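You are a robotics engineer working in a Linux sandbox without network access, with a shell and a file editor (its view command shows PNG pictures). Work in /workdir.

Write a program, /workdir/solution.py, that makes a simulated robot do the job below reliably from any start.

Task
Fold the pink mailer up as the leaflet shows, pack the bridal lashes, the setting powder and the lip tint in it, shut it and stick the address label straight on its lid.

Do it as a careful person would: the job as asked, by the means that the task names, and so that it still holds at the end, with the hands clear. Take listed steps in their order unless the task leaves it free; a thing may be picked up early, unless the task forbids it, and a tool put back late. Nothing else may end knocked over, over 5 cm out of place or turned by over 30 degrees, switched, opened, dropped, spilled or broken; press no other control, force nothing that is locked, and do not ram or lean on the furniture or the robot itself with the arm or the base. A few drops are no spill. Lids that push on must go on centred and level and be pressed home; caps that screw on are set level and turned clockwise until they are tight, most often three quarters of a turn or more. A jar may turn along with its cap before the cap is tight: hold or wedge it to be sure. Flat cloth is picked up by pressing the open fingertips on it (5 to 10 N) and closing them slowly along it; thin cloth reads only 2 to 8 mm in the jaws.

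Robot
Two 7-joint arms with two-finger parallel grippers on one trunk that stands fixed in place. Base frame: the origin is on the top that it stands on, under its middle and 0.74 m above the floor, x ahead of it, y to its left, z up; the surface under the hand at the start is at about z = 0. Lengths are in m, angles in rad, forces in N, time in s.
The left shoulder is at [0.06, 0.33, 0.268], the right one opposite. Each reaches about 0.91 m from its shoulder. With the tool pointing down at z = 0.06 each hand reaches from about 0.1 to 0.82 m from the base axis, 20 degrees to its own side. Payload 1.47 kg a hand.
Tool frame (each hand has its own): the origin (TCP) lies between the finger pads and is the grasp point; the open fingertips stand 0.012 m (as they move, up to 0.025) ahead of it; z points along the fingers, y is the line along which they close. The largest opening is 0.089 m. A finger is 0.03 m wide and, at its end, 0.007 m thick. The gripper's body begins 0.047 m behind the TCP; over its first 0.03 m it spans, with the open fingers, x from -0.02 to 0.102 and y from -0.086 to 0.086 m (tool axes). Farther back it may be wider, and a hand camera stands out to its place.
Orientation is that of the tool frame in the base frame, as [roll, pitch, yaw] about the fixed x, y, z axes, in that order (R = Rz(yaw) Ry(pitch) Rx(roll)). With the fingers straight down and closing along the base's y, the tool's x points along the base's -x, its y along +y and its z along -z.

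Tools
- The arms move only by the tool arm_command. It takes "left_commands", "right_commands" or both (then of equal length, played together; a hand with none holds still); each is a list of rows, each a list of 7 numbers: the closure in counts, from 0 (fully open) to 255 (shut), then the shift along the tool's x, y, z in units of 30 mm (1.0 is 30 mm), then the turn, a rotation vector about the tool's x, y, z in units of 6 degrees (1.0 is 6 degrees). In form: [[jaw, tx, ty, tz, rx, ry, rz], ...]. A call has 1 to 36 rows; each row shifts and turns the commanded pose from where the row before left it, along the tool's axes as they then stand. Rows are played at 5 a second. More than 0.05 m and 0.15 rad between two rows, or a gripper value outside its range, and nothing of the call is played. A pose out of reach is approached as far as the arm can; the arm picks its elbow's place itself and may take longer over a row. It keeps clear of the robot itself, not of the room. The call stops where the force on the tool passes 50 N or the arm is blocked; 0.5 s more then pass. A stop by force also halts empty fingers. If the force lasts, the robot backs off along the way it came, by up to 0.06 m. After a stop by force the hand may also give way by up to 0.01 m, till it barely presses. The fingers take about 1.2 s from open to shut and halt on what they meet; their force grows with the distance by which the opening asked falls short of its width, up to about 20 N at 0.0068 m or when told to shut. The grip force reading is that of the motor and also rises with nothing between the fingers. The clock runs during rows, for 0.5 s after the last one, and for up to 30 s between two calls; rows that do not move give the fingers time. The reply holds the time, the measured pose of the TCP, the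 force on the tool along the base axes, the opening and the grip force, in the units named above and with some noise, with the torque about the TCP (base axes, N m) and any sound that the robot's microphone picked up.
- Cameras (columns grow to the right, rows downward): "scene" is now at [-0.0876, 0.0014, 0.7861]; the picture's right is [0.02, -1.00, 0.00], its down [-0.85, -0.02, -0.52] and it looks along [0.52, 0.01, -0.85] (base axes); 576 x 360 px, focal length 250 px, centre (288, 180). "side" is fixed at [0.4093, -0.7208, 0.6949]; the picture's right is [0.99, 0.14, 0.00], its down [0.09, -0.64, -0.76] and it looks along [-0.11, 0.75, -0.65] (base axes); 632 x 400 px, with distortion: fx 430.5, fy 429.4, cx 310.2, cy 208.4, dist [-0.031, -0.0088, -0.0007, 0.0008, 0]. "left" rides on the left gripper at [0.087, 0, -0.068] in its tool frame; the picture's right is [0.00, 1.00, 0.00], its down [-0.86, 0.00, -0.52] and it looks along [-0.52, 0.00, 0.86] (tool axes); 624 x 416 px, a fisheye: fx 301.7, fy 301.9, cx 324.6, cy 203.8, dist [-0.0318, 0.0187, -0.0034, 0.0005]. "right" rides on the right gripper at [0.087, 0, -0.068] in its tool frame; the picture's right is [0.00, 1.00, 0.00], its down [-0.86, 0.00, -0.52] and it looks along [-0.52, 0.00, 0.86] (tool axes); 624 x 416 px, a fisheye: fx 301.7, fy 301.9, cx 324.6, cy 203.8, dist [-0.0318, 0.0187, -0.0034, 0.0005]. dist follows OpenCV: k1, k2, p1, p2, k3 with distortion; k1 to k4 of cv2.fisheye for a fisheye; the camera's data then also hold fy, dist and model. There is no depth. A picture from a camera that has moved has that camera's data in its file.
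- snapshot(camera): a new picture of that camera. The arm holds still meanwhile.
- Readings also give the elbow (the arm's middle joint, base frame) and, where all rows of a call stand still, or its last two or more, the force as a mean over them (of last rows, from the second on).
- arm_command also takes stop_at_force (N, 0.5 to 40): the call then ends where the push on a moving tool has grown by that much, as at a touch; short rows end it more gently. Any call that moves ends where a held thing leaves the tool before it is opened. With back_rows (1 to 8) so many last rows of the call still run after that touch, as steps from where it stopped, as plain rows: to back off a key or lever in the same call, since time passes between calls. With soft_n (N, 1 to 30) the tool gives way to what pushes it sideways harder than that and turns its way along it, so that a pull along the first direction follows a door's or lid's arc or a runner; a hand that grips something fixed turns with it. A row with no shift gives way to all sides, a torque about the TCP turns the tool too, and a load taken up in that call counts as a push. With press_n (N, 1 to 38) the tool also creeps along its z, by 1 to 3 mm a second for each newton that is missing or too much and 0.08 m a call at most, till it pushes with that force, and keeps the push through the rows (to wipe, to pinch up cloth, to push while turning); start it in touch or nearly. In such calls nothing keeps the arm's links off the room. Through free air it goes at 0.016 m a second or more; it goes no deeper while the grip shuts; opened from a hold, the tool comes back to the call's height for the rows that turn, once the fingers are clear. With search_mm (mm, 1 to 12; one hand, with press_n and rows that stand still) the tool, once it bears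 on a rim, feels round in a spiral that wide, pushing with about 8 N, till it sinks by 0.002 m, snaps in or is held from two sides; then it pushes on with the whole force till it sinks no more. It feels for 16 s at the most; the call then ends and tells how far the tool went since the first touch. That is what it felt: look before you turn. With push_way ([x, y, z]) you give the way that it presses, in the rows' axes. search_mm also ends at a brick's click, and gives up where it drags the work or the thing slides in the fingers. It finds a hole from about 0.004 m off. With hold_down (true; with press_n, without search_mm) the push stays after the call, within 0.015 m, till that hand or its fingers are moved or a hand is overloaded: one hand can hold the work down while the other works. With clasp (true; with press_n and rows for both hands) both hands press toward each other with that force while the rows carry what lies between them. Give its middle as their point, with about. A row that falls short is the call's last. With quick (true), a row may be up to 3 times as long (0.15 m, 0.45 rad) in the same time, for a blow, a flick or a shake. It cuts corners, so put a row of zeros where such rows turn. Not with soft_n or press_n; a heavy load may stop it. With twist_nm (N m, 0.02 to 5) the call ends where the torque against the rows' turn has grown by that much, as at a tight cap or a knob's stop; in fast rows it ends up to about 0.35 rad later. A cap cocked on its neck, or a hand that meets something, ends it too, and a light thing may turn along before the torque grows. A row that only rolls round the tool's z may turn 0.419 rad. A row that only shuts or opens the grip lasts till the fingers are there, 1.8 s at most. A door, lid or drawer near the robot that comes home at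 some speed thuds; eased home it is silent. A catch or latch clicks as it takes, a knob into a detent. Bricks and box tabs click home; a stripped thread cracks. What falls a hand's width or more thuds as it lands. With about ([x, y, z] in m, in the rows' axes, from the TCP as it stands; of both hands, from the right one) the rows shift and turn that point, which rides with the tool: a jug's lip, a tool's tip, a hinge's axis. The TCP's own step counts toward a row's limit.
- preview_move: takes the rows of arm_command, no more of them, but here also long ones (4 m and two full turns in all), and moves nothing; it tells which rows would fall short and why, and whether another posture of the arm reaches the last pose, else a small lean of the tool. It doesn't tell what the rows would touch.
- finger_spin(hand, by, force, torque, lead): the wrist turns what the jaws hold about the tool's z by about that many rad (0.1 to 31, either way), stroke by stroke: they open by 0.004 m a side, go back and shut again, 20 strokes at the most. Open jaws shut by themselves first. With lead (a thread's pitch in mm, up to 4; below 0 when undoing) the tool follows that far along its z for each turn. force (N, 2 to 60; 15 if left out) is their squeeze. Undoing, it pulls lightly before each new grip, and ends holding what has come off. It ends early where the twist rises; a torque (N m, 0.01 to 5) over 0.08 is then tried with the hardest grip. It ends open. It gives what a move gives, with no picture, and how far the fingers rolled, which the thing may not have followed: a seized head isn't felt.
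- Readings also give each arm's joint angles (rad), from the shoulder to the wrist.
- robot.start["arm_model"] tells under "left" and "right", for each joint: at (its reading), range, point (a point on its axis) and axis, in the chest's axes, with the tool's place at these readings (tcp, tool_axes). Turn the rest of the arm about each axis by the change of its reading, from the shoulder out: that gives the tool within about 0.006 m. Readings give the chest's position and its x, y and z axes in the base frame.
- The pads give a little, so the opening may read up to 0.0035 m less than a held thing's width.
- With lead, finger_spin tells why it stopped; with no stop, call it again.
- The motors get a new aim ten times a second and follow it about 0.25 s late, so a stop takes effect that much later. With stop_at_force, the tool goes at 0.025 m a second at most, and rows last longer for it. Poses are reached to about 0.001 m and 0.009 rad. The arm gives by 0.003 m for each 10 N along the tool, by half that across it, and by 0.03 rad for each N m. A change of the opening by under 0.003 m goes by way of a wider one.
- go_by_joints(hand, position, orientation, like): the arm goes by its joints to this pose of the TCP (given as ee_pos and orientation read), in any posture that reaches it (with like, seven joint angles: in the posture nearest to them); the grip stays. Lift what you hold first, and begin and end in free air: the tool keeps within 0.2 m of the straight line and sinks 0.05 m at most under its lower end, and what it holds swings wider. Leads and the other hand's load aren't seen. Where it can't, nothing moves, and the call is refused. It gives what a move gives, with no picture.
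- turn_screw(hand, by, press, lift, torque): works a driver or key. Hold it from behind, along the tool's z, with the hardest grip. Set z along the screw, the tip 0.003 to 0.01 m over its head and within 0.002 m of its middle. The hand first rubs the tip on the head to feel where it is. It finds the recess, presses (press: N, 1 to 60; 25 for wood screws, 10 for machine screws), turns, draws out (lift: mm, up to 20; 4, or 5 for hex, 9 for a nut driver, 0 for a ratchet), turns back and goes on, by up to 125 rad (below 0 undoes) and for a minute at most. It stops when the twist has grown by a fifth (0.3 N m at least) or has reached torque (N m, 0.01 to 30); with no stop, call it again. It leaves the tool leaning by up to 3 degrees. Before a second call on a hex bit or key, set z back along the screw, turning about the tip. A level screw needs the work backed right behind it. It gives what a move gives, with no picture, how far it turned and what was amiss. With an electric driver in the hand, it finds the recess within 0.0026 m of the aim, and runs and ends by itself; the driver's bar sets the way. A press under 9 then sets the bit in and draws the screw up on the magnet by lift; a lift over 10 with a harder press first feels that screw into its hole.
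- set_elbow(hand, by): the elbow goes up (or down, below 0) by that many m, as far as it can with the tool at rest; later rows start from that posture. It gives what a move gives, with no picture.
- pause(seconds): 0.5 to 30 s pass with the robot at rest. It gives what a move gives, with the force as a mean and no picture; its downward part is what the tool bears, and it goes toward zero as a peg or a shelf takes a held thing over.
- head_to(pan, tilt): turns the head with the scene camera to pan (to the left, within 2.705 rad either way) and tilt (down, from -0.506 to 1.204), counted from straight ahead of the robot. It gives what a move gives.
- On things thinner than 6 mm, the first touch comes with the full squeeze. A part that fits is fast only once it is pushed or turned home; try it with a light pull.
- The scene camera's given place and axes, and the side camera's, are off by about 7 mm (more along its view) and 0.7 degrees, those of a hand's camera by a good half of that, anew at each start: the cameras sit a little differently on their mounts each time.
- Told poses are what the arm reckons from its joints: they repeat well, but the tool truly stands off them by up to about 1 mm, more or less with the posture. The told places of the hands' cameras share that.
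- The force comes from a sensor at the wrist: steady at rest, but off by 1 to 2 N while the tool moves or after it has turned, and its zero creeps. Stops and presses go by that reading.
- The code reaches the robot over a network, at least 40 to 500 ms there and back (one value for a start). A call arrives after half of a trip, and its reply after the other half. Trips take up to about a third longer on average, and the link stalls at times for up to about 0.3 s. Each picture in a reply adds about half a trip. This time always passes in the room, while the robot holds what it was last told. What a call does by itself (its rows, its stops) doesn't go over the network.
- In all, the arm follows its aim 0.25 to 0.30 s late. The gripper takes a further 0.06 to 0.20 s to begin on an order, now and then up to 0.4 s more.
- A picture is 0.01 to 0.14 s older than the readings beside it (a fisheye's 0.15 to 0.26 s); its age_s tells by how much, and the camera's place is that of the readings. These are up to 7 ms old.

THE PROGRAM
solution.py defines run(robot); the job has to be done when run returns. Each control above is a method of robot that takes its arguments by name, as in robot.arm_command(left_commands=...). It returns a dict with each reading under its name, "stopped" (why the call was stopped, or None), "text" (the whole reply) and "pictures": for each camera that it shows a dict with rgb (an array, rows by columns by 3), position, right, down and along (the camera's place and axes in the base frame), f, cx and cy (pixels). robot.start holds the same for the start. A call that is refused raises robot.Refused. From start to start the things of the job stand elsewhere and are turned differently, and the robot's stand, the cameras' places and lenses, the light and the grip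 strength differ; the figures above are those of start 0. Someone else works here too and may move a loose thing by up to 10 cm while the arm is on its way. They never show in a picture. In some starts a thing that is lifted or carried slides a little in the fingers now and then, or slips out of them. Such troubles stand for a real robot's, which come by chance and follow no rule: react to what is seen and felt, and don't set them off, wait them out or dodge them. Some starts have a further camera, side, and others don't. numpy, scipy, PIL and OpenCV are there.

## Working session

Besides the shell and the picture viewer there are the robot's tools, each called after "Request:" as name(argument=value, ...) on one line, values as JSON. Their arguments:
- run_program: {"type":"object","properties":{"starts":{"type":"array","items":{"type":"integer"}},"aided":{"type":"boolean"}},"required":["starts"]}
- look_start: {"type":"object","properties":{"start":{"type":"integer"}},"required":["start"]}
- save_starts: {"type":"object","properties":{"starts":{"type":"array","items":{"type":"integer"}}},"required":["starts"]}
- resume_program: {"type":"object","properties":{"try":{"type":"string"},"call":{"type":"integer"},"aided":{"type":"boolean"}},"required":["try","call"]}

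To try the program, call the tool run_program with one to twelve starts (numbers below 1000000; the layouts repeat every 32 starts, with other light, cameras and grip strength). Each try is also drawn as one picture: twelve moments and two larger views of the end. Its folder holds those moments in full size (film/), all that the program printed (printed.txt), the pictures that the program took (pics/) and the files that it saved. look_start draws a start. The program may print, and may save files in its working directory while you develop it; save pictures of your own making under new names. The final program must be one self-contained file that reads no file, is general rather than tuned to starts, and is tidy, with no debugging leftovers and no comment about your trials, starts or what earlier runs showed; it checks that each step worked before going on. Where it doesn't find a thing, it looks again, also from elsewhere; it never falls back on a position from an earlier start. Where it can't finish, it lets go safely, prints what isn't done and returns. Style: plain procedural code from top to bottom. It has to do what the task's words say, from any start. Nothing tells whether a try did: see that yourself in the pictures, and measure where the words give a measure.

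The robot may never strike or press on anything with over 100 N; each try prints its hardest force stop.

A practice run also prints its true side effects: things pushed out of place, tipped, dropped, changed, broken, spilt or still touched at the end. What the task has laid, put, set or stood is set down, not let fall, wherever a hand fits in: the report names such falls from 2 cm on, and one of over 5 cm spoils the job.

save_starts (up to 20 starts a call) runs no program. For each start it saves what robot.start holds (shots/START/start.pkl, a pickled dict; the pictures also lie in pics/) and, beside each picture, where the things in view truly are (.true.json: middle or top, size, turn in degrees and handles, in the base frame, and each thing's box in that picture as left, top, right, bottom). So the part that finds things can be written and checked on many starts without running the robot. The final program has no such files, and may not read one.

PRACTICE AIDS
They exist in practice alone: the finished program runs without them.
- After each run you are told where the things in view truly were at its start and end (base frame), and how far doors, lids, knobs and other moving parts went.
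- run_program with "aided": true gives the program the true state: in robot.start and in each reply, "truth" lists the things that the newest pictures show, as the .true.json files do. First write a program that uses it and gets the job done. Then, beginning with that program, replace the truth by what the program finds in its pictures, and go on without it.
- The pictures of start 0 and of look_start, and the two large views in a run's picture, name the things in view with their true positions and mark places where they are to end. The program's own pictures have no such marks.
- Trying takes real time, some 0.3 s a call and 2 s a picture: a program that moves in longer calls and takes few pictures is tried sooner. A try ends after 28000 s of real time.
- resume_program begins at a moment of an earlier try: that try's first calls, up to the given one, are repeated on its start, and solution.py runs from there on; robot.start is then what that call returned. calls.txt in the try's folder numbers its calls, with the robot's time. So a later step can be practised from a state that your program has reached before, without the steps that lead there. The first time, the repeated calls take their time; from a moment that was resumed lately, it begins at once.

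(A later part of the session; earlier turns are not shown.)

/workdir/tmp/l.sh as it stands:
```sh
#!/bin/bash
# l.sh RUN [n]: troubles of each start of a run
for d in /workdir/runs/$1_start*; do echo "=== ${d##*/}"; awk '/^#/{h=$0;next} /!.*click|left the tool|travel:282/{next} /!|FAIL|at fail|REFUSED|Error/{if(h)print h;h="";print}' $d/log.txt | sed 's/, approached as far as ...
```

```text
truly, at the start (base frame, m): pink mailer middle [0.069, 0.164, 0.002], turned -88.0 degrees; bridal lashes middle [0.029, 0.487, 0.013], turned -93.0 degrees; pink mailer inside top [0.073, 0.164, 0.003], turned -88.0 degrees; setting powder middle [0.185, 0.478, 0.013], turned -93.0 degrees; lip tint middle [0.107, 0.482, 0.014], turned -93.0 degrees; address label middle [0.101, -0.183, 0.076], turned -67.0 degrees; leaflet middle [0.524, 0.185, 0.133], turned -78.0 degrees; pink mailer tuck flap middle [0.32, 0.174, 0.002], turned to -0.0 degrees (shut 90.0, open 0.0); pink mailer right lid wing middle [0.243, 0.064, 0.002], turned to 0.0 degrees (shut 90.0, open 0.0); folded pyjama top middle [0.324, 0.722, 0.031], turned -90.0 degrees; pink mailer lid middle [0.239, 0.171, 0.002], turned to -0.0 degrees (shut 90.0, open 0.0); folded pyjama top middle [0.321, 0.716, 0.01], turned -91.0 degrees; order tray middle [0.109, 0.482, 0.006], turned -93.0 degrees; pink mailer right back ear middle [0.158, 0.055, 0.002], turned to 0.0 degrees (shut 90.0, open 0.0); shorts middle [0.608, -0.231, 0.028], its own corners (two of the hem, then the upper outer ends) [[0.533, -0.238, 0.001], [0.623, -0.138, 0.002], [0.573, -0.181, 0.023], [0.708, -0.192, 0.001]], the middle of its top edge [0.669, -0.177, 0.017], 20% lying open; pink mailer left lid wing middle [0.234, 0.278, 0.002],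 turned to 0.0 degrees (shut 90.0, open 0.0)
truly, at the end (base frame, m): pink mailer middle [0.229, 0.125, 0.002], turned 54.0 degrees; bridal lashes middle [0.222, 0.124, 0.029], turned -125.0 degrees; pink mailer inside top [0.226, 0.128, 0.003], turned 54.0 degrees; setting powder middle [0.22, 0.131, 0.012], turned 145.0 degrees; lip tint middle [0.215, 0.116, 0.047], turned -125.0 degrees; address label middle [0.223, 0.123, 0.07], turned 52.0 degrees; label feeder middle [0.157, -0.159, 0.038], turned -67.0 degrees; pink mailer right wall top middle [0.283, 0.198, 0.071], turned to 89.1 degrees (shut 90.0, open 0.0); pink mailer left wall top middle [0.176, 0.053, 0.07], turned to 91.7 degrees (shut 90.0, open 0.0); pink mailer right back ear middle [0.26, 0.215, 0.034], turned to 89.8 degrees (shut 90.0, open 0.0); pink mailer right outer wall middle [0.285, 0.201, 0.036], turned to 89.6 degrees (shut 90.0, open 0.0); pink mailer left front ear middle [0.2, 0.035, 0.035], turned to 89.5 degrees (shut 90.0, open 0.0); pink mailer right lid wing middle [0.273, 0.189, 0.043], turned to 100.1 degrees (shut 90.0, open 0.0); pink mailer right inner wall middle [0.28, 0.195, 0.037], turned to 90.3 degrees (shut 90.0, open 0.0); pink mailer left outer wall middle [0.174, 0.05, 0.036], turned to 89.6 degrees (shut 90.0, open 0.0); pink mailer left lid wing middle [0.182, 0.065, 0.043], turned to 101.8 degrees (shut 90.0, open 0.0)
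truly, parts that move: pink mailer tuck flap turns from 90 (shut) to 0 (open) degrees: -0 at the start, -25.9 to 114.1 on the way, 88.1 at the end; pink mailer right lid wing turns from 90 (shut) to 0 (open) degrees: 0 at the start, 0 to 172 on the way, 100.1 at the end; pink mailer lid turns from 90 (shut) to 0 (open) degrees: -0 at the start, -68.3 to 91.5 on the way, 91.5 at the end; pink mailer right back ear turns from 90 (shut) to 0 (open) degrees: 0 at the start, -68.2 to 166.1 on the way, 89.8 at the end; pink mailer left lid wing turns from 90 (shut) to 0 (open) degrees: 0 at the start, 0 to 172 on the way, 101.8 at the end; pink mailer left back ear turns from 90 (shut) to 0 (open) degrees: 0 at the start, -68.2 to 168.1 on the way, 89.5 at the end; pink mailer back wall turns from 90 (shut) to 0 (open) degrees: -0 at the start, -0.1 to 159.3 on the way, 91.1 at the end; pink mailer left inner wall turns from 90 (shut) to 0 (open) degrees: -0 at the start, -0 to 100.9 on the way, 87.7 at the end
Trying to crease the back wall: an arm could not get to its place.
Trying to crease the back wall: an arm could not get to its place.
The mailer is folded, packed, shut and labelled.

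start 115: the program ran to its end; ended at 1230 s after 518 calls; force stops 0; side effects: none; picture: runs/110_start115/film.png
truly, at the start (base frame, m): pink mailer middle [0.111, 0.164, 0.002], turned -65.0 degrees; bridal lashes middle [0.013, 0.537, 0.013], turned -88.0 degrees; pink mailer inside top [0.115, 0.166, 0.003], turned -65.0 degrees; setting powder middle [0.169, 0.544, 0.013], turned -88.0 degrees; lip tint middle [0.091, 0.541, 0.014], turned -88.0 degrees; address label middle [0.039, -0.121, 0.076], turned -87.0 degrees; order tray middle [0.093, 0.541, 0.006], turned -88.0 degrees; leaflet middle [0.537, 0.228, 0.133], turned -88.0 degrees; pink mailer right lid wing middle [0.31, 0.14, 0.002], turned to 0.0 degrees (shut 90.0, open 0.0); pink mailer right back ear middle [0.236, 0.099, 0.002], turned to 0.0 degrees (shut 90.0, open 0.0); folded pyjama top middle [0.324, 0.772, 0.031], turned -90.0 degrees; folded pyjama top middle [0.321, 0.766, 0.01], turned -91.0 degrees; pink mailer right inner wall middle [0.198, -0.019, 0.002], turned to -0.0 degrees (shut 90.0, open 0.0); pink mailer right wall top middle [0.182, 0.014, 0.002], turned to -0.0 degrees (shut 90.0, open 0.0); pink mailer right outer wall middle [0.166, 0.049, 0.002], turned to -0.0 degrees (shut 90.0, open 0.0); pink mailer lid middle [0.265, 0.237, 0.002], turned to -0.0 degrees (shut 90.0, open 0.0)
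truly, at the end (base frame, m): pink mailer middle [0.237, 0.083, 0.002], turned 49.0 degrees; bridal lashes middle [0.23, 0.083, 0.029], turned -130.0 degrees; pink mailer inside top [0.234, 0.086, 0.003], turned 49.0 degrees; lip tint middle [0.229, 0.081, 0.047], turned -130.0 degrees; address label middle [0.23, 0.083, 0.07], turned 47.0 degrees; pink mailer right wall top middle [0.297, 0.151, 0.071], turned to 89.7 degrees (shut 90.0, open 0.0); pink mailer left wall top middle [0.177, 0.016, 0.07], turned to 91.4 degrees (shut 90.0, open 0.0); label feeder middle [0.1, -0.118, 0.038], turned -87.0 degrees; pink mailer right outer wall middle [0.299, 0.154, 0.036], turned to 89.6 degrees (shut 90.0, open 0.0); pink mailer right lid wing middle [0.287, 0.143, 0.043], turned to 100.0 degrees (shut 90.0, open 0.0); pink mailer right inner wall middle [0.294, 0.148, 0.037], turned to 89.7 degrees (shut 90.0, open 0.0); pink mailer left outer wall middle [0.175, 0.013, 0.036], turned to 89.6 degrees (shut 90.0, open 0.0); pink mailer left lid wing middle [0.184, 0.027, 0.043], turned to 100.4 degrees (shut 90.0, open 0.0); pink mailer left inner wall middle [0.18, 0.019, 0.037], turned to 88.0 degrees (shut 90.0, open 0.0); pink mailer front wall middle [0.276, 0.049, 0.036], turned to 89.1 degrees (shut 90.0, open 0.0); pink mailer tuck flap middle [0.274, 0.051, 0.035], turned to 88.1 degrees (shut 90.0, open 0.0)
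truly, parts that move: pink mailer right lid wing turns from 90 (shut) to 0 (open) degrees: 0 at the start, -0.2 to 172 on the way, 100 at the end; pink mailer right back ear turns from 90 (shut) to 0 (open) degrees: 0 at the start, -71.7 to 166 on the way, 89.8 at the end; pink mailer right inner wall turns from 90 (shut) to 0 (open) degrees: -0 at the start, -0 to 108.6 on the way, 89.7 at the end; pink mailer right wall top turns from 90 (shut) to 0 (open) degrees: -0 at the start, -0 to 94.2 on the way, 89.7 at the end; pink mailer right outer wall turns from 90 (shut) to 0 (open) degrees: -0 at the start, -0 to 90.4 on the way, 89.6 at the end; pink mailer lid turns from 90 (shut) to 0 (open) degrees: -0 at the start, -67.9 to 91.5 on the way, 91.5 at the end; pink mailer tuck flap turns from 90 (shut) to 0 (open) degrees: -0 at the start, -26.9 to 113.9 on the way, 88.1 at the end; pink mailer left lid wing turns from 90 (shut) to 0 (open) degrees: 0 at the start, 0 to 172 on the way, 100.4 at the end
Trying to fold one wing: the wing was not caught.
The mailer is folded, packed, shut and labelled.

start 116: the program ran to its end; ended at 734 s after 390 calls; force stops 0; side effects: none; picture: runs/110_start116/film.png
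truly, at the start (base frame, m): pink mailer middle [0.208, 0.062, 0.002], turned 97.0 degrees; bridal lashes middle [0.255, -0.268, 0.013], turned -172.0 degrees; pink mailer inside top [0.205, 0.062, 0.003], turned 97.0 degrees; setting powder middle [0.277, -0.422, 0.013], turned -172.0 degrees; lip tint middle [0.266, -0.345, 0.014], turned -172.0 degrees; address label middle [0.288, 0.421, 0.076], turned 93.0 degrees; pink mailer front wall middle [0.294, 0.073, 0.002], turned to 0.0 degrees (shut 90.0, open 0.0); order tray middle [0.266, -0.347, 0.006], turned -172.0 degrees; pink mailer right front ear middle [0.278, 0.184, 0.002], turned to -0.0 degrees (shut 90.0, open 0.0); pink mailer left front ear middle [0.306, -0.039, 0.002], turned to -0.0 degrees (shut 90.0, open 0.0); pink mailer right outer wall middle [0.193, 0.189, 0.002], turned to -0.0 degrees (shut 90.0, open 0.0); pink mailer left outer wall middle [0.224, -0.065, 0.002], turned to -0.0 degrees (shut 90.0, open 0.0); pink mailer left inner wall middle [0.234, -0.139, 0.002], turned to -0.0 degrees (shut 90.0, open 0.0); pink mailer right wall top middle [0.188, 0.227, 0.002], turned to -0.0 degrees (shut 90.0, open 0.0); pink mailer left wall top middle [0.229, -0.102, 0.002], turned to -0.0 degrees (shut 90.0, open 0.0); pink mailer back wall middle [0.123, 0.051, 0.002], turned to -0.0 degrees (shut 90.0, open 0.0)
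truly, at the end (base frame, m): pink mailer middle [0.308, -0.009, 0.002], turned 98.0 degrees; bridal lashes middle [0.306, -0.012, 0.029], turned -81.0 degrees; pink mailer inside top [0.305, -0.01, 0.003], turned 98.0 degrees; setting powder middle [0.3, -0.011, 0.012], turned -81.0 degrees; lip tint middle [0.305, -0.012, 0.047], turned -81.0 degrees; address label middle [0.306, -0.004, 0.07], turned 99.0 degrees; pink mailer right wall top middle [0.295, 0.08, 0.07], turned to 92.8 degrees (shut 90.0, open 0.0); pink mailer left wall top middle [0.322, -0.098, 0.07], turned to 91.8 degrees (shut 90.0, open 0.0); pink mailer right outer wall middle [0.295, 0.083, 0.036], turned to 89.6 degrees (shut 90.0, open 0.0); pink mailer right front ear middle [0.324, 0.084, 0.035], turned to 89.5 degrees (shut 90.0, open 0.0); pink mailer left outer wall middle [0.322, -0.102, 0.036], turned to 89.6 degrees (shut 90.0, open 0.0); order tray middle [0.266, -0.347, 0.006], turned -172.0 degrees; pink mailer left back ear middle [0.294, -0.102, 0.034], turned to 90.0 degrees (shut 90.0, open 0.0); pink mailer right inner wall middle [0.296, 0.076, 0.037], turned to 86.6 degrees (shut 90.0, open 0.0); pink mailer right lid wing middle [0.295, 0.067, 0.043], turned to 99.7 degrees (shut 90.0, open 0.0); pink mailer left lid wing middle [0.318, -0.086, 0.043], turned to 99.6 degrees (shut 90.0, open 0.0)
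truly, parts that move: pink mailer front wall turns from 90 (shut) to 0 (open) degrees: 0 at the start, 0 to 137.2 on the way, 89.1 at the end; pink mailer right front ear turns from 90 (shut) to 0 (open) degrees: -0 at the start, -4.8 to 165.2 on the way, 89.5 at the end; pink mailer left front ear turns from 90 (shut) to 0 (open) degrees: -0 at the start, -4.8 to 165.1 on the way, 89.9 at the end; pink mailer right outer wall turns from 90 (shut) to 0 (open) degrees: -0 at the start, -0 to 90.5 on the way, 89.6 at the end; pink mailer left outer wall turns from 90 (shut) to 0 (open) degrees: -0 at the start, -0 to 90.4 on the way, 89.6 at the end; pink mailer left inner wall turns from 90 (shut) to 0 (open) degrees: -0 at the start, -0 to 98.5 on the way, 87.6 at the end; pink mailer right wall top turns from 90 (shut) to 0 (open) degrees: -0 at the start, -0 to 94 on the way, 92.8 at the end; pink mailer left wall top turns from 90 (shut) to 0 (open) degrees: -0 at the start, -0 to 93.9 on the way, 91.8 at the end
The mailer is folded, packed, shut and labelled.

start 98: the program ran to its end; ended at 801 s after 395 calls; force stops 0; side effects: none; picture: runs/110_start98/film.png
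truly, at the start (base frame, m): pink mailer middle [0.22, -0.011, 0.002], turned 83.0 degrees; bridal lashes middle [0.332, -0.477, 0.013], turned 1.0 degrees; pink mailer inside top [0.216, -0.011, 0.003], turned 83.0 degrees; setting powder middle [0.329, -0.321, 0.013], turned 1.0 degrees; lip tint middle [0.331, -0.399, 0.014], turned 1.0 degrees; address label middle [0.285, 0.375, 0.076], turned 126.0 degrees; order tray middle [0.331, -0.397, 0.006], turned 1.0 degrees; pink mailer front wall middle [0.305, -0.021, 0.002], turned to 0.0 degrees (shut 90.0, open 0.0); pink mailer right front ear middle [0.317, 0.091, 0.002], turned to -0.0 degrees (shut 90.0, open 0.0); pink mailer left front ear middle [0.291, -0.133, 0.002], turned to -0.0 degrees (shut 90.0, open 0.0); pink mailer right outer wall middle [0.235, 0.116, 0.002], turned to -0.0 degrees (shut 90.0, open 0.0); pink mailer right wall top middle [0.24, 0.154, 0.002], turned to -0.0 degrees (shut 90.0, open 0.0); pink mailer right inner wall middle [0.244, 0.19, 0.002], turned to -0.0 degrees (shut 90.0, open 0.0); pink mailer left inner wall middle [0.196, -0.213, 0.002], turned to -0.0 degrees (shut 90.0, open 0.0); pink mailer left outer wall middle [0.205, -0.138, 0.002], turned to -0.0 degrees (shut 90.0, open 0.0); pink mailer left wall top middle [0.201, -0.176, 0.002], turned to -0.0 degrees (shut 90.0, open 0.0)
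truly, at the end (base frame, m): pink mailer middle [0.331, -0.043, 0.002], turned 107.0 degrees; bridal lashes middle [0.329, -0.044, 0.029], turned 107.0 degrees; pink mailer inside top [0.327, -0.044, 0.003], turned 107.0 degrees; setting powder middle [0.324, -0.045, 0.012], turned -73.0 degrees; lip tint middle [0.329, -0.046, 0.047], turned 107.0 degrees; address label middle [0.327, -0.038, 0.07], turned 106.0 degrees; pink mailer right wall top middle [0.306, 0.044, 0.07], turned to 92.8 degrees (shut 90.0, open 0.0); pink mailer left wall top middle [0.357, -0.129, 0.07], turned to 91.9 degrees (shut 90.0, open 0.0); pink mailer right front ear middle [0.334, 0.052, 0.035], turned to 89.5 degrees (shut 90.0, open 0.0); pink mailer left back ear middle [0.33, -0.137, 0.034], turned to 90.0 degrees (shut 90.0, open 0.0); label feeder middle [0.236, 0.339, 0.038], turned 126.0 degrees; pink mailer right outer wall middle [0.305, 0.047, 0.036], turned to 89.6 degrees (shut 90.0, open 0.0); order tray middle [0.331, -0.397, 0.006], turned 1.0 degrees; pink mailer left outer wall middle [0.358, -0.133, 0.036], turned to 89.6 degrees (shut 90.0, open 0.0); pink mailer right inner wall middle [0.307, 0.04, 0.037], turned to 86.6 degrees (shut 90.0, open 0.0); pink mailer right lid wing middle [0.307, 0.031, 0.043], turned to 100.4 degrees (shut 90.0, open 0.0)
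truly, parts that move: pink mailer front wall turns from 90 (shut) to 0 (open) degrees: 0 at the start, 0 to 137.5 on the way, 89.2 at the end; pink mailer right front ear turns from 90 (shut) to 0 (open) degrees: -0 at the start, -5.3 to 160.7 on the way, 89.5 at the end; pink mailer left front ear turns from 90 (shut) to 0 (open) degrees: -0 at the start, -5.3 to 163.7 on the way, 89.9 at the end; pink mailer right outer wall turns from 90 (shut) to 0 (open) degrees: -0 at the start, -0 to 90.5 on the way, 89.6 at the end; pink mailer right wall top turns from 90 (shut) to 0 (open) degrees: -0 at the start, -0 to 94.4 on the way, 92.8 at the end; pink mailer right inner wall turns from 90 (shut) to 0 (open) degrees: -0 at the start, -0 to 109.6 on the way, 86.6 at the end; pink mailer left inner wall turns from 90 (shut) to 0 (open) degrees: -0 at the start, -0 to 101.6 on the way, 87.5 at the end; pink mailer left outer wall turns from 90 (shut) to 0 (open) degrees: -0 at the start, -0 to 90.5 on the way, 89.6 at the end
The mailer is folded, packed, shut and labelled.
```

```bash
cd /workdir; tmp/l.sh 110 14
```

```text
=== 110_start102
# lock one side t403.2
  FAIL the side wall did not click home make_side:1130 
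  at fail t537 L(-88,-5,62)F(0,1,0)o0.0 R(-3,-49,47)F(0,0,13)o3.2 fw=89/90 bw=86/93 l=-26/-31 lfe=81/90 lbe=85/90 low=1/42 lwt=0/42 liw=-0/62 d=-1.3,3.2,-0.1
  FAIL the side wall did not click home make_side:1130 
  at fail t638 L(-89,-8,76)F(-1,0,0)o0.0 R(4,-55,41)F(0,0,-1)o2.9 fw=89/90 bw=89/93 l=-25/-31 lfe=75/90 lbe=78/90 low=0/42 lwt=-0/42 liw=-0/62 d=7,-2.5,1.2
  FAIL the side wall did not click home make_side:1130 
  at fail t734 L(-89,-6,74)F(-1,0,0)o0.0 R(4,-54,40)F(0,1,-1)o2.9 fw=90/90 bw=89/93 l=-25/-31 lfe=75/90 lbe=79/90 low=0/42 lwt=0/42 liw=-0/62 d=7.2,-2.2,0.9
=== 110_start103
The mailer is folded, packed, shut and labelled.
=== 110_start104
The mailer is folded, packed, shut and labelled.
=== 110_start105
The mailer is folded, packed, shut and labelled.
=== 110_start107
# lock the other side t484.3
   ! t513 left hand out of reach (row 11: joint 1, 6 at its end (1 is at the shoulder); short by 0.005 m and 0.017 rad) fold_ears:1030 make_side:1119
  FAIL a hand was stopped on its way fold_ears:1030 make_side:1119
  at fail t513 L(-77,30,15)F(0,0,2)o0.0 R(1,-52,40)F(0,0,0)o2.8 fw=90/90 bw=85/86 lbe=145/-24 d=1.5,0.3,-0.3
The mailer is folded, packed, shut and labelled.
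=== 110_start112
The mailer is folded, packed, shut and labelled.
=== 110_start114
# crease the back wall t29.0
   ! t133 right hand out of reach (row 31: the arm would meet the robot's body; short by 0.004 m and 0.0 rad) travel:286 lift_lid:889
  FAIL an arm could not get to its place travel:288 lift_lid:889
  at fail t133 L(-20,228,31)F(-1,-2,4)o3.2 R(55,-58,10)F(0,0,0)o0.0 tf=76/76 d=1.5,0.4,0.8
   ! t168 right hand out of reach (row 31: the arm would meet the robot's body; short by 0.01 m and 0.0 rad) travel:286 lift_lid:889
  FAIL an arm could not get to its place travel:288 lift_lid:889
  at fail t168 L(-21,228,31)F(-1,-1,0)o2.7 R(55,-58,16)F(0,1,0)o0.0 tf=76/76 d=-1.5,-0.2,-0.0
The mailer is folded, packed, shut and labelled.
=== 110_start115
# fold one wing t842.3
  FAIL the wing was not caught fold_wing:1258 
  at fail t884 L(-149,68,116)F(1,0,-1)o71.6 R(-1,-53,39)F(-2,3,0)o2.9 fw=90/90 bw=91/86 llw=16/0 rwt=94/90 riw=85/90 d=0.9,-2.4,-0.1
The mailer is folded, packed, shut and labelled.
=== 110_start116
The mailer is folded, packed, shut and labelled.
=== 110_start119
# lock the other side t557.3
   ! t591 left hand out of reach (row 9: joint 1 at its end (1 is at the shoulder); short by 0.016 m and 0.105 rad) fold_ears:1030 make_side:1119
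  FAIL a hand was stopped on its way fold_ears:1030 make_side:1119
  at fail t591 L(-105,14,17)F(-1,-1,1)o0.0 R(2,-51,39)F(0,-1,1)o3.2 fw=90/90 lbe=89/-24 riw=86/90 d=2.3,-0.1,-0.3
# pack the bridal lashes t761.5
  FAIL it is not seen in the mailer pack:1226 
  at fail t803 L(1,4,150)F(0,-2,0)o88.8 R(246,-31,236)F(0,-1,1)o88.8 fw=89/90 bw=84/86 l=-26/-39 tf=6/1 d=-0.6,-1.6,0.2
  FAIL the fingers missed it pick_up:1194 pack:1216
  at fail t852 L(-28,-101,16)F(-2,7,37)o76.0 R(246,-31,236)F(-1,-1,1)o88.8 fw=88/90 bw=85/86 lwt=94/90 liw=85/90 d=43.2,-29.9,1.4
=== 110_start125
# lock the other side t465.9
   ! t494 left hand out of reach (row 10: joint 1, 6 at its end (1 is at the shoulder); short by 0.008 m and 0.052 rad) fold_ears:1030 make_side:1119
  FAIL a hand was stopped on its way fold_ears:1030 make_side:1119
  at fail t494 L(-84,22,16)F(-1,2,3)o0.0 R(1,-52,39)F(1,-1,0)o3.2 fw=90/90 bw=86/86 lbe=128/-24 d=0,-0.7,0.8
# fold one wing t718.7
  FAIL the wing was not caught fold_wing:1258 
  at fail t753 L(1,-53,40)F(-1,1,0)o2.9 R(149,76,114)F(0,0,1)o72.4 fw=90/90 bw=91/86 rlw=12/0 d=-0.6,-1.3,0.4
The mailer is folded, packed, shut and labelled.
=== 110_start98
The mailer is folded, packed, shut and labelled.
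```

```bash
cd /workdir && sed -n '/# raise the back wall/,/FAIL/p' runs/110_start102/log.txt | cut -c1-170; cat tmp/j.py; python3 tmp/j.py 110_start102 470 520
```

```text
# raise the back wall t303.7
  elbow t310 left 20,-48,40,169,40,54,125 -> 40,-41,17,171,19,45,141
  room push_back:977 266,71,-80 -25 -> 236,71,-65 7,7
  loc t323 (237,73,-65) fw=89/90 bw=46/46 d=1.8,-2.1,-0.2 tilt=1 b0.5 0s
  loc t332 (238,72,-65) tf=6/3 d=0,-2,-0.1 b0.4 1s
  loc t403 (231,75,-65) l=-28/-31 tf=-6/3 lbe=-38/-24 d=0,-1.5,0.5 b0.7 1s
# lock one side t403.2
  room fold_ears:1027 231,75,-65 -181 -> 371,-75,-75 0,37
  loc t424 (373,-73,-76) fw=90/90 bw=89/93 l=-28/-31 lbe=-38/-24 rbe=-38/-24 d=2.8,-1.7,0.3 b1.0 0s
  room right_back_wall:1041 373,-73,-76 -57 -> 233,37,-76 11,33
  loc t462 (233,35,-76) fw=90/90 bw=81/93 l=-27/-31 lbe=98/90 rbe=-37/-24 d=-0.5,-1.8,0.2 b1.0 0s
  room raise_side:1072 233,35,-76 -129 -> 373,-55,-76 8,32
  loc t494 (373,-56,-76) fw=90/90 bw=91/93 l=-24/-31 lbe=97/90 rbe=-37/-24 d=-0.3,-1.2,-0.1 b1.1 0s
  elbow t507 left 54,-54,-45,171,-27,43,-128 -> 31,-44,-15,172,10,40,-154
  FAIL the side wall did not click home make_side:1130 <module>:74
import sys,pickle,numpy as np
L=pickle.load(open(f'runs/{sys.argv[1]}/log.pkl','rb')); L=L[0] if isinstance(L,tuple) else L
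a,b=map(float,sys.argv[2:4])
f=lambda v,d=0:','.join(f'{round(float(x),d)+0:g}' for x in v)
for e in L:
    if a<=e['t']<=b and 'hand' in e: print(f"{e['t']:.0f}",e['hand'][0],' '.join(str(e['at']).split('<mod')[0].split()[:2]),'' if e['ok'] else 'STOP','tip',f(e.get('tip',[]),1),'F',f(e['F']),'q',f(np.degrees(e['q1'])),'o%.1f'%e.get('opening',0))
472 l travel:286 right_back_wall:1043  tip -44.7,240.5,123.7 F 0,0,0 q 60,4,-36,126,6,55,-146 o0.0
474 l right_back_wall:1044 make_side:1123  tip -44.8,85.3,193.5 F 1,1,0 q 68,-26,-25,141,-7,65,-118 o0.0
476 l right_back_wall:1045 make_side:1123  tip -46,215.7,173.4 F 0,0,0 q 65,-5,-38,126,1,62,-139 o0.0
487 l travel:286 park:584  tip -233.4,94.7,234.1 F 1,2,1 q 6,-56,4,153,4,82,90 o88.6
490 r slide:739 make_room:752  tip 121.8,61.8,39.7 F 0,0,-1 q 31,-3,8,154,44,27,76 o2.9
492 l travel:286 park:584  tip -243,60.1,235.2 F 1,2,1 q 4,-28,17,137,8,70,106 o88.6
505 l travel:286 raise_side:1075  tip -254.1,-4.6,116.2 F 0,0,0 q 54,-54,-45,171,-27,43,-128 o0.0
508 r raise_side:1076 make_side:1127  tip 11,-60.1,85.5 F 0,0,-2 q 36,-18,-2,163,63,28,54 o2.9
510 l raise_side:1078 make_side:1127  tip -233.9,-5.4,45.9 F 0,1,0 q 48,-24,-25,174,20,17,-161 o0.0
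512 l raise_side:1080 make_side:1127  tip -98.1,-5.6,105 F 0,1,0 q 54,-13,-12,154,22,23,-142 o0.0
512 r raise_side:1080 make_side:1127  tip -2.9,-48.9,47.6 F 0,1,13 q 34,-4,5,154,44,27,76 o3.2
514 l raise_side:1082 make_side:1127  tip -77.1,-3.3,77 F 0,0,0 q 58,-4,-12,151,31,18,-148 o40.3
517 l roll_side:1103 make_side:1128  tip -90.4,-3.7,25.4 F 0,0,0 q 61,11,-14,137,1,36,-120 o14.8
```

```bash
cd /workdir && python3 tmp/p.py 3 0.6 110_start102:493-495:left,right,scene 110_start102:536-538:scene,side; for s in 103 104 112 114 115 105 107 119 125 116 98; do echo $s; python3 tmp/j.py 110_start$s 0 2000 | grep -E " (r|l) raise_side:(1076|1080)"| cut -c1-110 | sed 's/make_side:1127//'; done
```

```text
4 (500, 1137, 3)
103
501 r raise_side:1076   tip 17,-58.6,84.9 F 0,-1,0 q 78,28,-11,116,15,4,155 o2.9
505 l raise_side:1080   tip -99.1,-4.6,105.8 F 0,0,0 q -19,-6,1,141,21,57,138 o0.0
505 r raise_side:1080   tip 4.8,-52.1,40.5 F 0,-2,0 q 70,38,-6,99,20,25,150 o2.9
608 l raise_side:1076   tip -21.1,-51.7,69.1 F -1,0,0 q -3,-23,28,169,77,50,46 o2.9
612 r raise_side:1080   tip 98.8,-4.8,105.5 F -1,-1,0 q 102,-24,-60,155,-19,24,-117 o0.0
612 l raise_side:1080   tip -1.5,-51.7,39.5 F 0,1,0 q 0,-19,47,164,66,31,73 o2.9
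104
483 r raise_side:1076   tip 9.1,-59.2,85.7 F 1,0,-2 q 32,-20,4,165,66,29,54 o2.9
486 l raise_side:1080   tip -98.2,-4.9,105.5 F -1,1,-1 q 52,-13,-8,155,22,23,-142 o0.0
486 r raise_side:1080   tip -3.2,-51.7,40 F 1,-1,-2 q 29,-5,12,156,46,27,76 o2.9
592 l raise_side:1076   tip -17.8,-52.4,70.4 F -1,0,1 q 15,-15,6,163,67,45,46 o2.9
595 r raise_side:1080   tip 98.5,-5.3,105.5 F 0,0,0 q 109,-28,-69,153,-33,26,-103 o0.0
595 l raise_side:1080   tip 1.7,-52.5,40.5 F 0,1,0 q 20,-11,22,161,52,27,74 o2.9
112
486 r raise_side:1076   tip 12.8,-59,86 F 0,0,-1 q 79,29,-11,114,14,5,156 o2.9
490 l raise_side:1080   tip -98,-5.8,105.8 F 0,1,-1 q -10,-9,-10,144,19,56,139 o0.0
490 r raise_side:1080   tip -0.2,-51.9,41.5 F 0,-1,-1 q 71,39,-6,97,19,26,150 o2.9
590 l raise_side:1076   tip -22.1,-51.6,69.8 F 0,3,1 q -16,-21,37,165,74,54,43 o2.9
594 r raise_side:1080   tip 98.2,-4.8,105.7 F 0,-1,0 q 97,-21,-54,155,-13,22,-117 o0.0
594 l raise_side:1080   tip -3.2,-51.3,40.5 F 0,3,1 q -12,-19,55,161,65,36,68 o2.9
114
591 r raise_side:1076   tip 11.8,-58.1,84.3 F 0,0,0 q 17,-21,16,164,68,34,50 o2.7
594 l raise_side:1080   tip -98,-5.4,105.8 F 0,1,0 q 57,-12,-12,153,21,22,-140 o0.0
594 r raise_side:1080   tip -0.1,-51.4,39.6 F 1,-1,1 q 14,-5,24,156,48,28,72 o2.7
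705 l raise_side:1076   tip -18.3,-53.2,69.4 F -1,1,0 q 14,-15,7,164,67,46,45 o2.7
709 r raise_side:1080   tip 98.8,-5.5,104.4 F 0,-1,0 q 55,-13,-7,155,21,22,-140 o0.0
709 l raise_side:1080   tip 0.8,-53.1,39.4 F -1,1,0 q 19,-11,23,162,53,28,74 o2.7
115
533 r raise_side:1076   tip 13.7,-59.8,84.3 F 3,2,-1 q 79,27,-8,117,13,3,154 o2.9
537 l raise_side:1080   tip -97.8,-5.4,105.8 F 0,0,-2 q -18,-18,-7,152,18,57,140 o0.0
537 r raise_side:1080   tip 1.9,-52.8,39.6 F 2,2,0 q 71,37,-3,100,18,24,149 o2.9
647 l raise_side:1076   tip -20.7,-52.4,69.5 F 0,1,-1 q -4,-21,26,167,73,51,44 o2.9
652 r raise_side:1080   tip 100,-4.9,105 F 0,-2,0 q 92,-20,-47,156,-6,22,-121 o0.0
652 l raise_side:1080   tip -1.6,-51.8,39.6 F 0,2,0 q -2,-18,47,163,63,33,70 o2.9
105
498 l raise_side:1076   tip -10.4,-57.6,86.2 F 0,0,-1 q 81,27,-10,117,21,4,147 o2.9
502 r raise_side:1080   tip 98.2,-4.6,105.6 F 0,-1,0 q -26,-17,3,151,22,57,138 o0.0
502 l raise_side:1080   tip 1.5,-51,41.4 F 0,1,0 q 75,37,-8,100,24,25,144 o2.9
606 r raise_side:1076   tip 19.3,-52.1,70 F 1,-1,-1 q -9,-14,27,161,69,51,43 o2.9
611 l raise_side:1080   tip -99.2,-4.9,104.8 F 0,1,0 q 108,-23,-67,152,-22,23,-111 o0.0
611 r raise_side:1080   tip 0.5,-51.7,40.2 F 0,-1,-1 q -4,-12,43,160,57,31,70 o2.9
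107
454 l raise_side:1076   tip -12.5,-60.1,84.5 F 0,0,0 q 80,27,-9,117,15,3,153 o2.8
457 r raise_side:1080   tip 99,-5.9,105.9 F 0,0,1 q -43,-18,19,151,27,60,133 o0.0
457 l raise_side:1080   tip -0.4,-52.9,39.5 F 0,0,0 q 73,37,-5,101,20,24,148 o2.8
588 r raise_side:1076   tip 18.8,-52.4,69.7 F 0,0,-1 q 3,-15,17,163,67,49,44 o2.8
592 l raise_side:1080   tip -98.7,-4.9,105.1 F -1,0,0 q 66,-12,-18,154,18,22,-138 o0.0
592 r raise_side:1080   tip -0.1,-52.3,39.6 F 0,0,0 q 8,-13,33,162,56,30,70 o2.8
119
521 l raise_side:1076   tip -10.5,-59.6,85.5 F -1,0,0 q 81,28,-11,117,12,4,157 o2.9
525 r raise_side:1080   tip 98.1,-5.1,104.8 F 0,-1,0 q -45,-16,23,149,27,59,133 o0.0
525 l raise_side:1080   tip 1.3,-53,40.2 F -1,1,1 q 72,37,-4,100,18,24,151 o2.9
682 r raise_side:1076   tip 20.6,-51.7,70.2 F -1,1,0 q 3,-20,20,167,74,48,45 o2.9
686 l raise_side:1080   tip -97.8,-6.4,105.1 F -1,1,1 q 65,-14,-18,155,19,24,-143 o0.0
686 r raise_side:1080   tip 1.6,-51.3,40.8 F -1,0,1 q 7,-16,38,164,61,29,74 o2.9
125
436 l raise_side:1076   tip -10.5,-60.3,86.2 F 1,0,-1 q 81,27,-11,117,16,3,154 o2.9
439 r raise_side:1080   tip 98.5,-5.8,106.2 F -1,-1,0 q -19,-15,-3,150,20,57,139 o0.0
439 l raise_side:1080   tip 1.4,-53.4,40.5 F 1,1,0 q 74,37,-6,101,21,25,149 o2.9
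568 r raise_side:1076   tip 20.3,-52.6,69.6 F -2,0,0 q 5,-18,17,166,72,47,45 o2.9
571 l raise_side:1080   tip -99,-4.8,105.7 F 0,1,0 q 63,-12,-16,153,21,24,-145 o0.0
571 r raise_side:1080   tip 1.4,-52.3,39.9 F 0,-1,0 q 9,-14,34,163,59,28,73 o2.9
116
258 l raise_side:1076   tip 12.9,-58.3,84.4 F 0,0,-1 q 10,-12,19,157,68,31,88 o2.7
262 r raise_side:1080   tip -97.7,-4.3,105.8 F 1,-1,0 q 57,0,-21,136,29,44,-12 o0.0
262 l raise_side:1080   tip 0.6,-51.9,39.9 F 0,1,0 q 15,-2,28,156,52,10,109 o2.7
343 r raise_side:1076   tip -16.1,-51.4,71.4 F 0,0,-1 q 51,2,-17,146,86,30,54 o2.7
348 l raise_side:1080   tip 99.6,-4,105.2 F 1,1,0 q 43,-13,-14,151,27,36,2 o0.0
348 r raise_side:1080   tip 3.5,-51.7,40.4 F 0,-1,0 q 58,10,-15,140,48,21,97 o2.7
98
277 l raise_side:1076   tip 13.9,-58.9,84.1 F -2,-1,-1 q 17,12,1,128,43,52,75 o2.7
281 r raise_side:1080   tip -98.4,-4.6,105.5 F 0,0,0 q 67,-3,-29,142,28,30,18 o0.0
281 l raise_side:1080   tip 2.2,-52.3,39.4 F -1,0,0 q 25,11,4,136,37,30,83 o2.7
366 r raise_side:1076   tip -20,-50.5,69.8 F 1,0,0 q 60,5,-20,144,106,19,53 o2.7
370 l raise_side:1080   tip 97.6,-4.2,105.9 F -3,-1,-1 q 33,-1,-11,136,28,48,-21 o0.0
370 r raise_side:1080   tip -1.3,-50.7,39.2 F 0,0,1 q 67,14,-23,137,50,17,112 o2.7
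```

View /workdir/tmp/o.png

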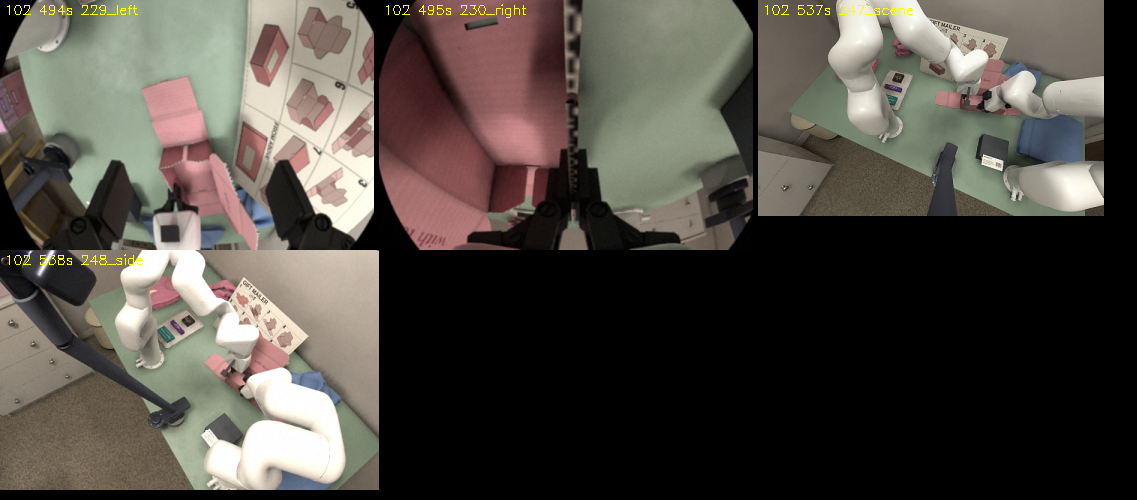

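```bash
cd /workdir && python3 tmp/p.py 2 2.4 110_start102:536-538:scene:260,90,500,290 110_start102:536-538:side:310,110,550,310; ls runs/110_start102/film; sed -n '/FAIL/,$p' runs/110_start102/log.txt | cut -c1-170 | head -20; python3 tmp/j.py 110_start102 514 560
```

```text
2 (480, 1152, 3)
00_0s.png
01_36s.png
02_77s.png
03_128s.png
04_191s.png
05_261s.png
06_334s.png
07_449s.png
08_557s.png
09_607s.png
10_671s.png
11_746s.png
  FAIL the side wall did not click home make_side:1130 <module>:74
  at fail t537 L(-88,-5,62)F(0,1,0)o0.0 R(-3,-49,47)F(0,0,13)o3.2 fw=89/90 bw=86/93 l=-26/-31 lfe=81/90 lbe=85/90 low=1/42 lwt=0/42 liw=-0/62 d=-1.3,3.2,-0.1
  loc t555 (386,-50,-78) tf=6/3 lbe=85/90 lwt=0/42 liw=-0/62 d=2.3,-10.4,2.2 b2.2 1s
  room right_back_wall:1041 386,-50,-78 -57 -> 236,40,-73 10,34
  loc t575 (237,47,-75) fw=90/90 bw=85/93 l=-26/-31 lfe=74/90 lbe=85/90 low=0/42 rbe=-35/-24 d=9.2,-2.8,1.5 b2.4 0s
  room catch_side:1090 237,47,-75 -129 -> 347,177,-110 9,33
  loc t606 (347,175,-109) fw=89/90 bw=91/93 l=-24/-31 lfe=74/90 lbe=85/90 low=0/42 rbe=-35/-24 d=7,-2.5,1.2 tilt=1 b1.7 0s
  FAIL the side wall did not click home make_side:1130 <module>:74
  at fail t638 L(-89,-8,76)F(-1,0,0)o0.0 R(4,-55,41)F(0,0,-1)o2.9 fw=89/90 bw=89/93 l=-25/-31 lfe=75/90 lbe=78/90 low=0/42 lwt=-0/42 liw=-0/62 d=7,-2.5,1.2
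  loc t650 (345,171,-108) l=-25/-31 tf=6/3 lfe=75/90 lwt=-0/42 liw=-0/62 rbe=-35/-24 d=3.2,-2.2,0.2 b2.2 0s
  room right_back_wall:1041 345,171,-108 -57 -> 235,41,-73 10,33
  loc t669 (236,48,-74) fw=90/90 bw=87/93 l=-25/-31 lfe=75/90 lbe=78/90 low=0/42 rbe=-35/-24 d=9.7,-1.7,1.2 b2.4 0s
  room catch_side:1090 236,48,-74 -130 -> 346,178,-109 9,33
  loc t701 (345,175,-109) fw=89/90 bw=91/93 l=-24/-31 lfe=75/90 lbe=79/90 low=0/42 rbe=-35/-24 d=7.2,-2.2,0.9 b1.6 0s
  FAIL the side wall did not click home make_side:1130 <module>:74
  at fail t734 L(-89,-6,74)F(-1,0,0)o0.0 R(4,-54,40)F(0,1,-1)o2.9 fw=90/90 bw=89/93 l=-25/-31 lfe=75/90 lbe=79/90 low=0/42 lwt=0/42 liw=-0/62 d=7.2,-2.2,0.9
# clear the hands t745.9
514 l raise_side:1082 make_side:1127  tip -77.1,-3.3,77 F 0,0,0 q 58,-4,-12,151,31,18,-148 o40.3
517 l roll_side:1103 make_side:1128  tip -90.4,-3.7,25.4 F 0,0,0 q 61,11,-14,137,1,36,-120 o14.8
522 l roll_side:1104 make_side:1128  tip -89.9,-3.7,17.7 F 0,0,0 q 60,11,-13,138,3,33,-121 o14.8
530 l roll_side:1105 make_side:1128  tip -88.3,-3.6,17.7 F 1,1,0 q 58,11,-11,139,3,32,-122 o14.8
532 l let_go:770 roll_side:1106  tip -87.3,-3.3,89.7 F 0,1,0 q 58,1,-11,136,-1,44,-119 o29.5
533 l press_tab:1111 make_side:1129  tip -87.5,-5.4,76.7 F 0,0,0 q 58,2,-11,138,0,41,-119 o0.0
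535 l press_tab:1112 make_side:1129  tip -85.1,-2.8,47.1 F 1,0,5 q 57,6,-10,139,2,35,-120 o0.0
537 l let_up:323 press_tab:1113  tip -87.5,-4.9,62 F 1,0,0 q 57,4,-10,139,1,38,-120 o0.0
540 l withdraw:1446  tip -88.1,-4.6,111.6 F 0,0,0 q 56,-3,-10,136,-1,47,-119 o24.1
541 r withdraw:1446  tip 8,-49.5,95.7 F 0,1,-1 q 31,-14,4,154,34,37,83 o24.1
551 l travel:286 park:584  tip -242.6,62.5,234.1 F 1,2,1 q 12,-26,10,137,5,70,109 o88.9
554 r travel:286 park:584  tip 242.5,-62.3,235.4 F 1,2,0 q 8,-32,-3,141,-2,71,96 o88.9
```

View /workdir/tmp/o.png

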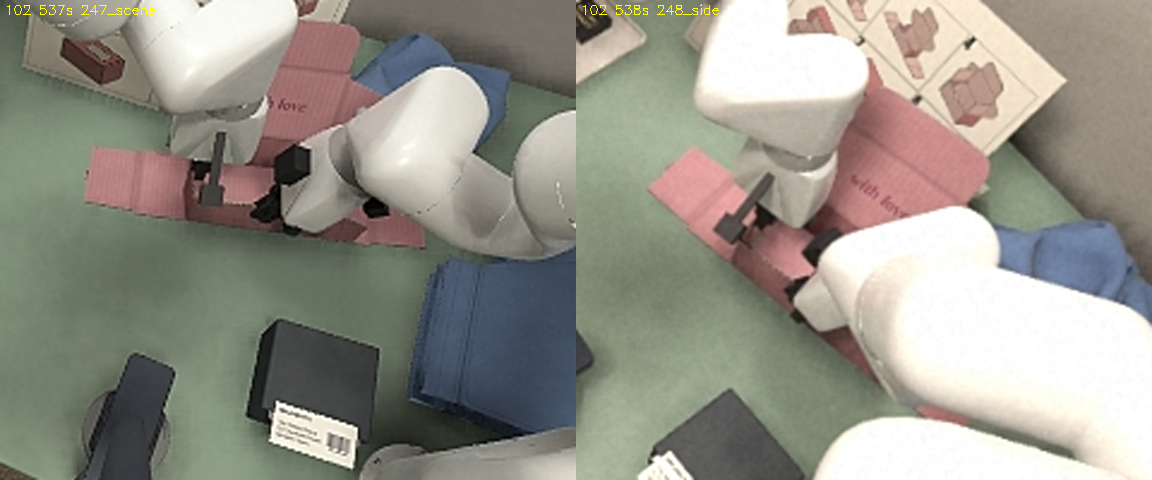

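```bash
cd /workdir && for s in 107 119 125 105; do echo == $s; sed -n '/# lock the other/,/# pack the set/p' runs/110_start$s/log.txt | grep -E "room fold|elbow|FAIL" | cut -c1-120; python3 tmp/j.py 110_start$s 0 2000 | grep -E "fold_ears:(1028|1030)" | tail -n +4| cut -c1-110 | sed 's/make_side:1119//'; done; for s in 103 104 112 114 115; do echo == $s;  sed -n '/# lock the other/,/# pack the set/p' runs/110_start$s/log.txt | grep -E "room fold" | cut -c1-120; python3 tmp/j.py 110_start$s 0 2000 | grep -E "fold_ears:(1028|1030)" | tail -n +4| cut -c1-110 | sed 's/make_side:1119//'; done
```

```text
== 107
  room fold_ears:1027 349,-287,-85 -30 -> 339,-87,-85 2,40
  FAIL a hand was stopped on its way fold_ears:1030 make_side:1119
  elbow t522 left 139,-47,-70,117,136,-85,-8 -> 124,-11,-84,112,168,-69,-45
  room fold_ears:1027 341,-87,-85 2 -> 311,-17,-105 10,17
  elbow t587 left 67,-59,-47,168,-33,49,-117 -> 42,-46,-18,170,4,42,-144
510 l travel:286 fold_ears:1028  tip -167.1,92.8,16.9 F 0,0,0 q 125,-39,-107,151,30,4,75 o0.0
513 l fold_ears:1030  STOP tip -76.7,29.8,14.6 F 0,0,2 q 175,-90,-94,134,60,-94,47 o0.0
548 l travel:286 fold_ears:1028  tip -168.5,94.6,17.7 F 0,-1,0 q 32,21,-23,132,64,56,35 o0.0
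551 l fold_ears:1030   tip -69,38.2,12.2 F -1,0,0 q 73,13,-22,140,149,0,-17 o0.0
561 l fold_ears:1030   tip -70,-34.2,13.5 F 4,1,2 q 46,4,-5,149,34,34,86 o0.0
== 119
  room fold_ears:1027 359,-283,-83 -40 -> 319,-133,-78 -3,32
  FAIL a hand was stopped on its way fold_ears:1030 make_side:1119
  elbow t603 left 149,-45,-73,114,137,-84,-2 -> 143,-15,-91,110,164,-70,-33
  room fold_ears:1027 320,-133,-78 -5 -> 300,-13,-103 7,27
  elbow t680 left 72,-63,-54,166,-40,54,-118 -> 41,-44,-19,168,5,44,-151
588 l travel:286 fold_ears:1028  tip -166.9,94.8,17.7 F -1,1,1 q 131,-46,-101,157,42,-16,75 o0.0
591 l fold_ears:1030  STOP tip -104.7,13.8,16.7 F -1,1,1 q 175,-69,-97,141,72,-70,67 o0.0
635 l travel:286 fold_ears:1028  tip -167.4,94.3,17.9 F -1,0,1 q 46,21,-37,135,68,59,33 o0.0
638 l fold_ears:1030   tip -70.1,37.6,12.5 F -2,1,0 q 85,12,-33,142,149,1,-14 o0.0
649 l fold_ears:1030   tip -70,-34.9,13.8 F 1,2,2 q 54,2,-12,151,35,33,87 o0.0
== 125
  room fold_ears:1027 357,-281,-82 -20 -> 307,-111,-92 3,37
  FAIL a hand was stopped on its way fold_ears:1030 make_side:1119
  elbow t504 left 143,-45,-69,119,138,-83,-2 -> 125,-14,-74,115,164,-69,-34
  room fold_ears:1027 307,-116,-93 3 -> 347,-26,-98 8,20
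  elbow t567 left 72,-60,-53,165,-37,51,-119 -> 40,-42,-17,167,7,43,-152
491 l travel:286 fold_ears:1028  tip -166.3,93.3,17.6 F 1,1,0 q 137,-36,-112,146,38,10,67 o0.0
494 l fold_ears:1030  STOP tip -84.3,22,16.2 F 2,1,3 q 175,-96,-90,135,58,-94,38 o0.0
529 l travel:286 fold_ears:1028  tip -168.4,95,18.1 F 1,0,0 q 41,23,-32,131,71,56,36 o0.0
532 l fold_ears:1030   tip -70,38.3,12.4 F 0,1,-1 q 79,18,-27,136,141,-1,-1 o0.0
541 l fold_ears:1030   tip -70.6,-34,13.6 F 4,2,0 q 49,8,-9,145,36,34,90 o0.0
== 105
  room fold_ears:1027 354,-286,-85 -5 -> 314,-116,-100 7,37
  elbow t604 left 91,-86,-65,162,-63,74,-96 -> 70,-56,-50,166,-34,48,-118
563 l travel:286 fold_ears:1028  tip -166.9,94.6,18.3 F 1,1,0 q 69,30,-48,130,83,60,40 o0.0
567 l fold_ears:1030   tip -70.3,39.1,13.2 F 0,1,-1 q 103,27,-37,133,107,1,49 o0.0
577 l fold_ears:1030   tip -70.8,-35.2,13.7 F 2,2,0 q 96,20,-45,134,53,42,88 o0.0
== 103
  room fold_ears:1027 395,274,-101 -19 -> 315,114,-81 7,281
566 r travel:286 fold_ears:1028  tip 167.6,94.2,17.6 F 0,-1,0 q 65,27,-43,131,82,57,40 o0.0
569 r fold_ears:1030   tip 70.5,37.5,12.5 F -1,-2,0 q 99,26,-33,132,111,-1,44 o0.0
579 r fold_ears:1030   tip 71,-35.4,13.5 F 2,-2,1 q 89,17,-37,136,49,39,90 o0.0
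== 104
  room fold_ears:1027 363,-61,-76 -33 -> 293,29,-76 7,21
546 r travel:286 fold_ears:1028  tip 166.4,94.5,17 F 1,-1,-1 q 15,18,-1,135,61,48,39 o0.0
550 r fold_ears:1030   tip 69.6,38,13.5 F 1,-1,-2 q 71,13,-19,138,164,-1,-32 o0.0
560 r fold_ears:1030   tip 70.5,-34.5,13.6 F 4,-1,-1 q 30,4,15,150,33,32,90 o0.0
== 112
  room fold_ears:1027 384,283,-99 -25 -> 334,113,-84 6,37
549 r travel:286 fold_ears:1028  tip 167.7,94.3,17.7 F 0,-1,-2 q 64,27,-44,131,84,56,41 o0.0
552 r fold_ears:1030   tip 70.2,37.4,12.3 F -1,-1,-1 q 97,27,-33,132,103,-2,54 o0.0
562 r fold_ears:1030   tip 71.5,-35,13.5 F 3,-2,0 q 89,19,-39,134,51,39,92 o0.0
== 114
  room fold_ears:1027 371,-70,-76 -38 -> 331,100,-86 5,36
662 r travel:286 fold_ears:1028  tip 167.6,93.7,18 F 0,0,1 q 36,18,-15,135,77,43,42 o0.0
665 r fold_ears:1030   tip 70.4,37.8,12.2 F -1,0,0 q 87,25,-25,128,132,-7,23 o0.0
676 r fold_ears:1030   tip 70.8,-35.7,13.3 F 2,-2,1 q 44,12,6,139,35,30,104 o0.0
== 115
  room fold_ears:1027 346,294,-94 -25 -> 326,144,-84 6,32
602 r travel:286 fold_ears:1028  tip 166.5,94.7,18.8 F 3,2,0 q 59,25,-34,130,83,50,43 o0.0
605 r fold_ears:1030   tip 69.2,37.7,11.8 F 2,1,-1 q 93,28,-26,132,83,-5,76 o0.0
616 r fold_ears:1030   tip 71,-34.2,12.8 F 5,0,0 q 80,20,-27,130,47,37,98 o0.0
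```

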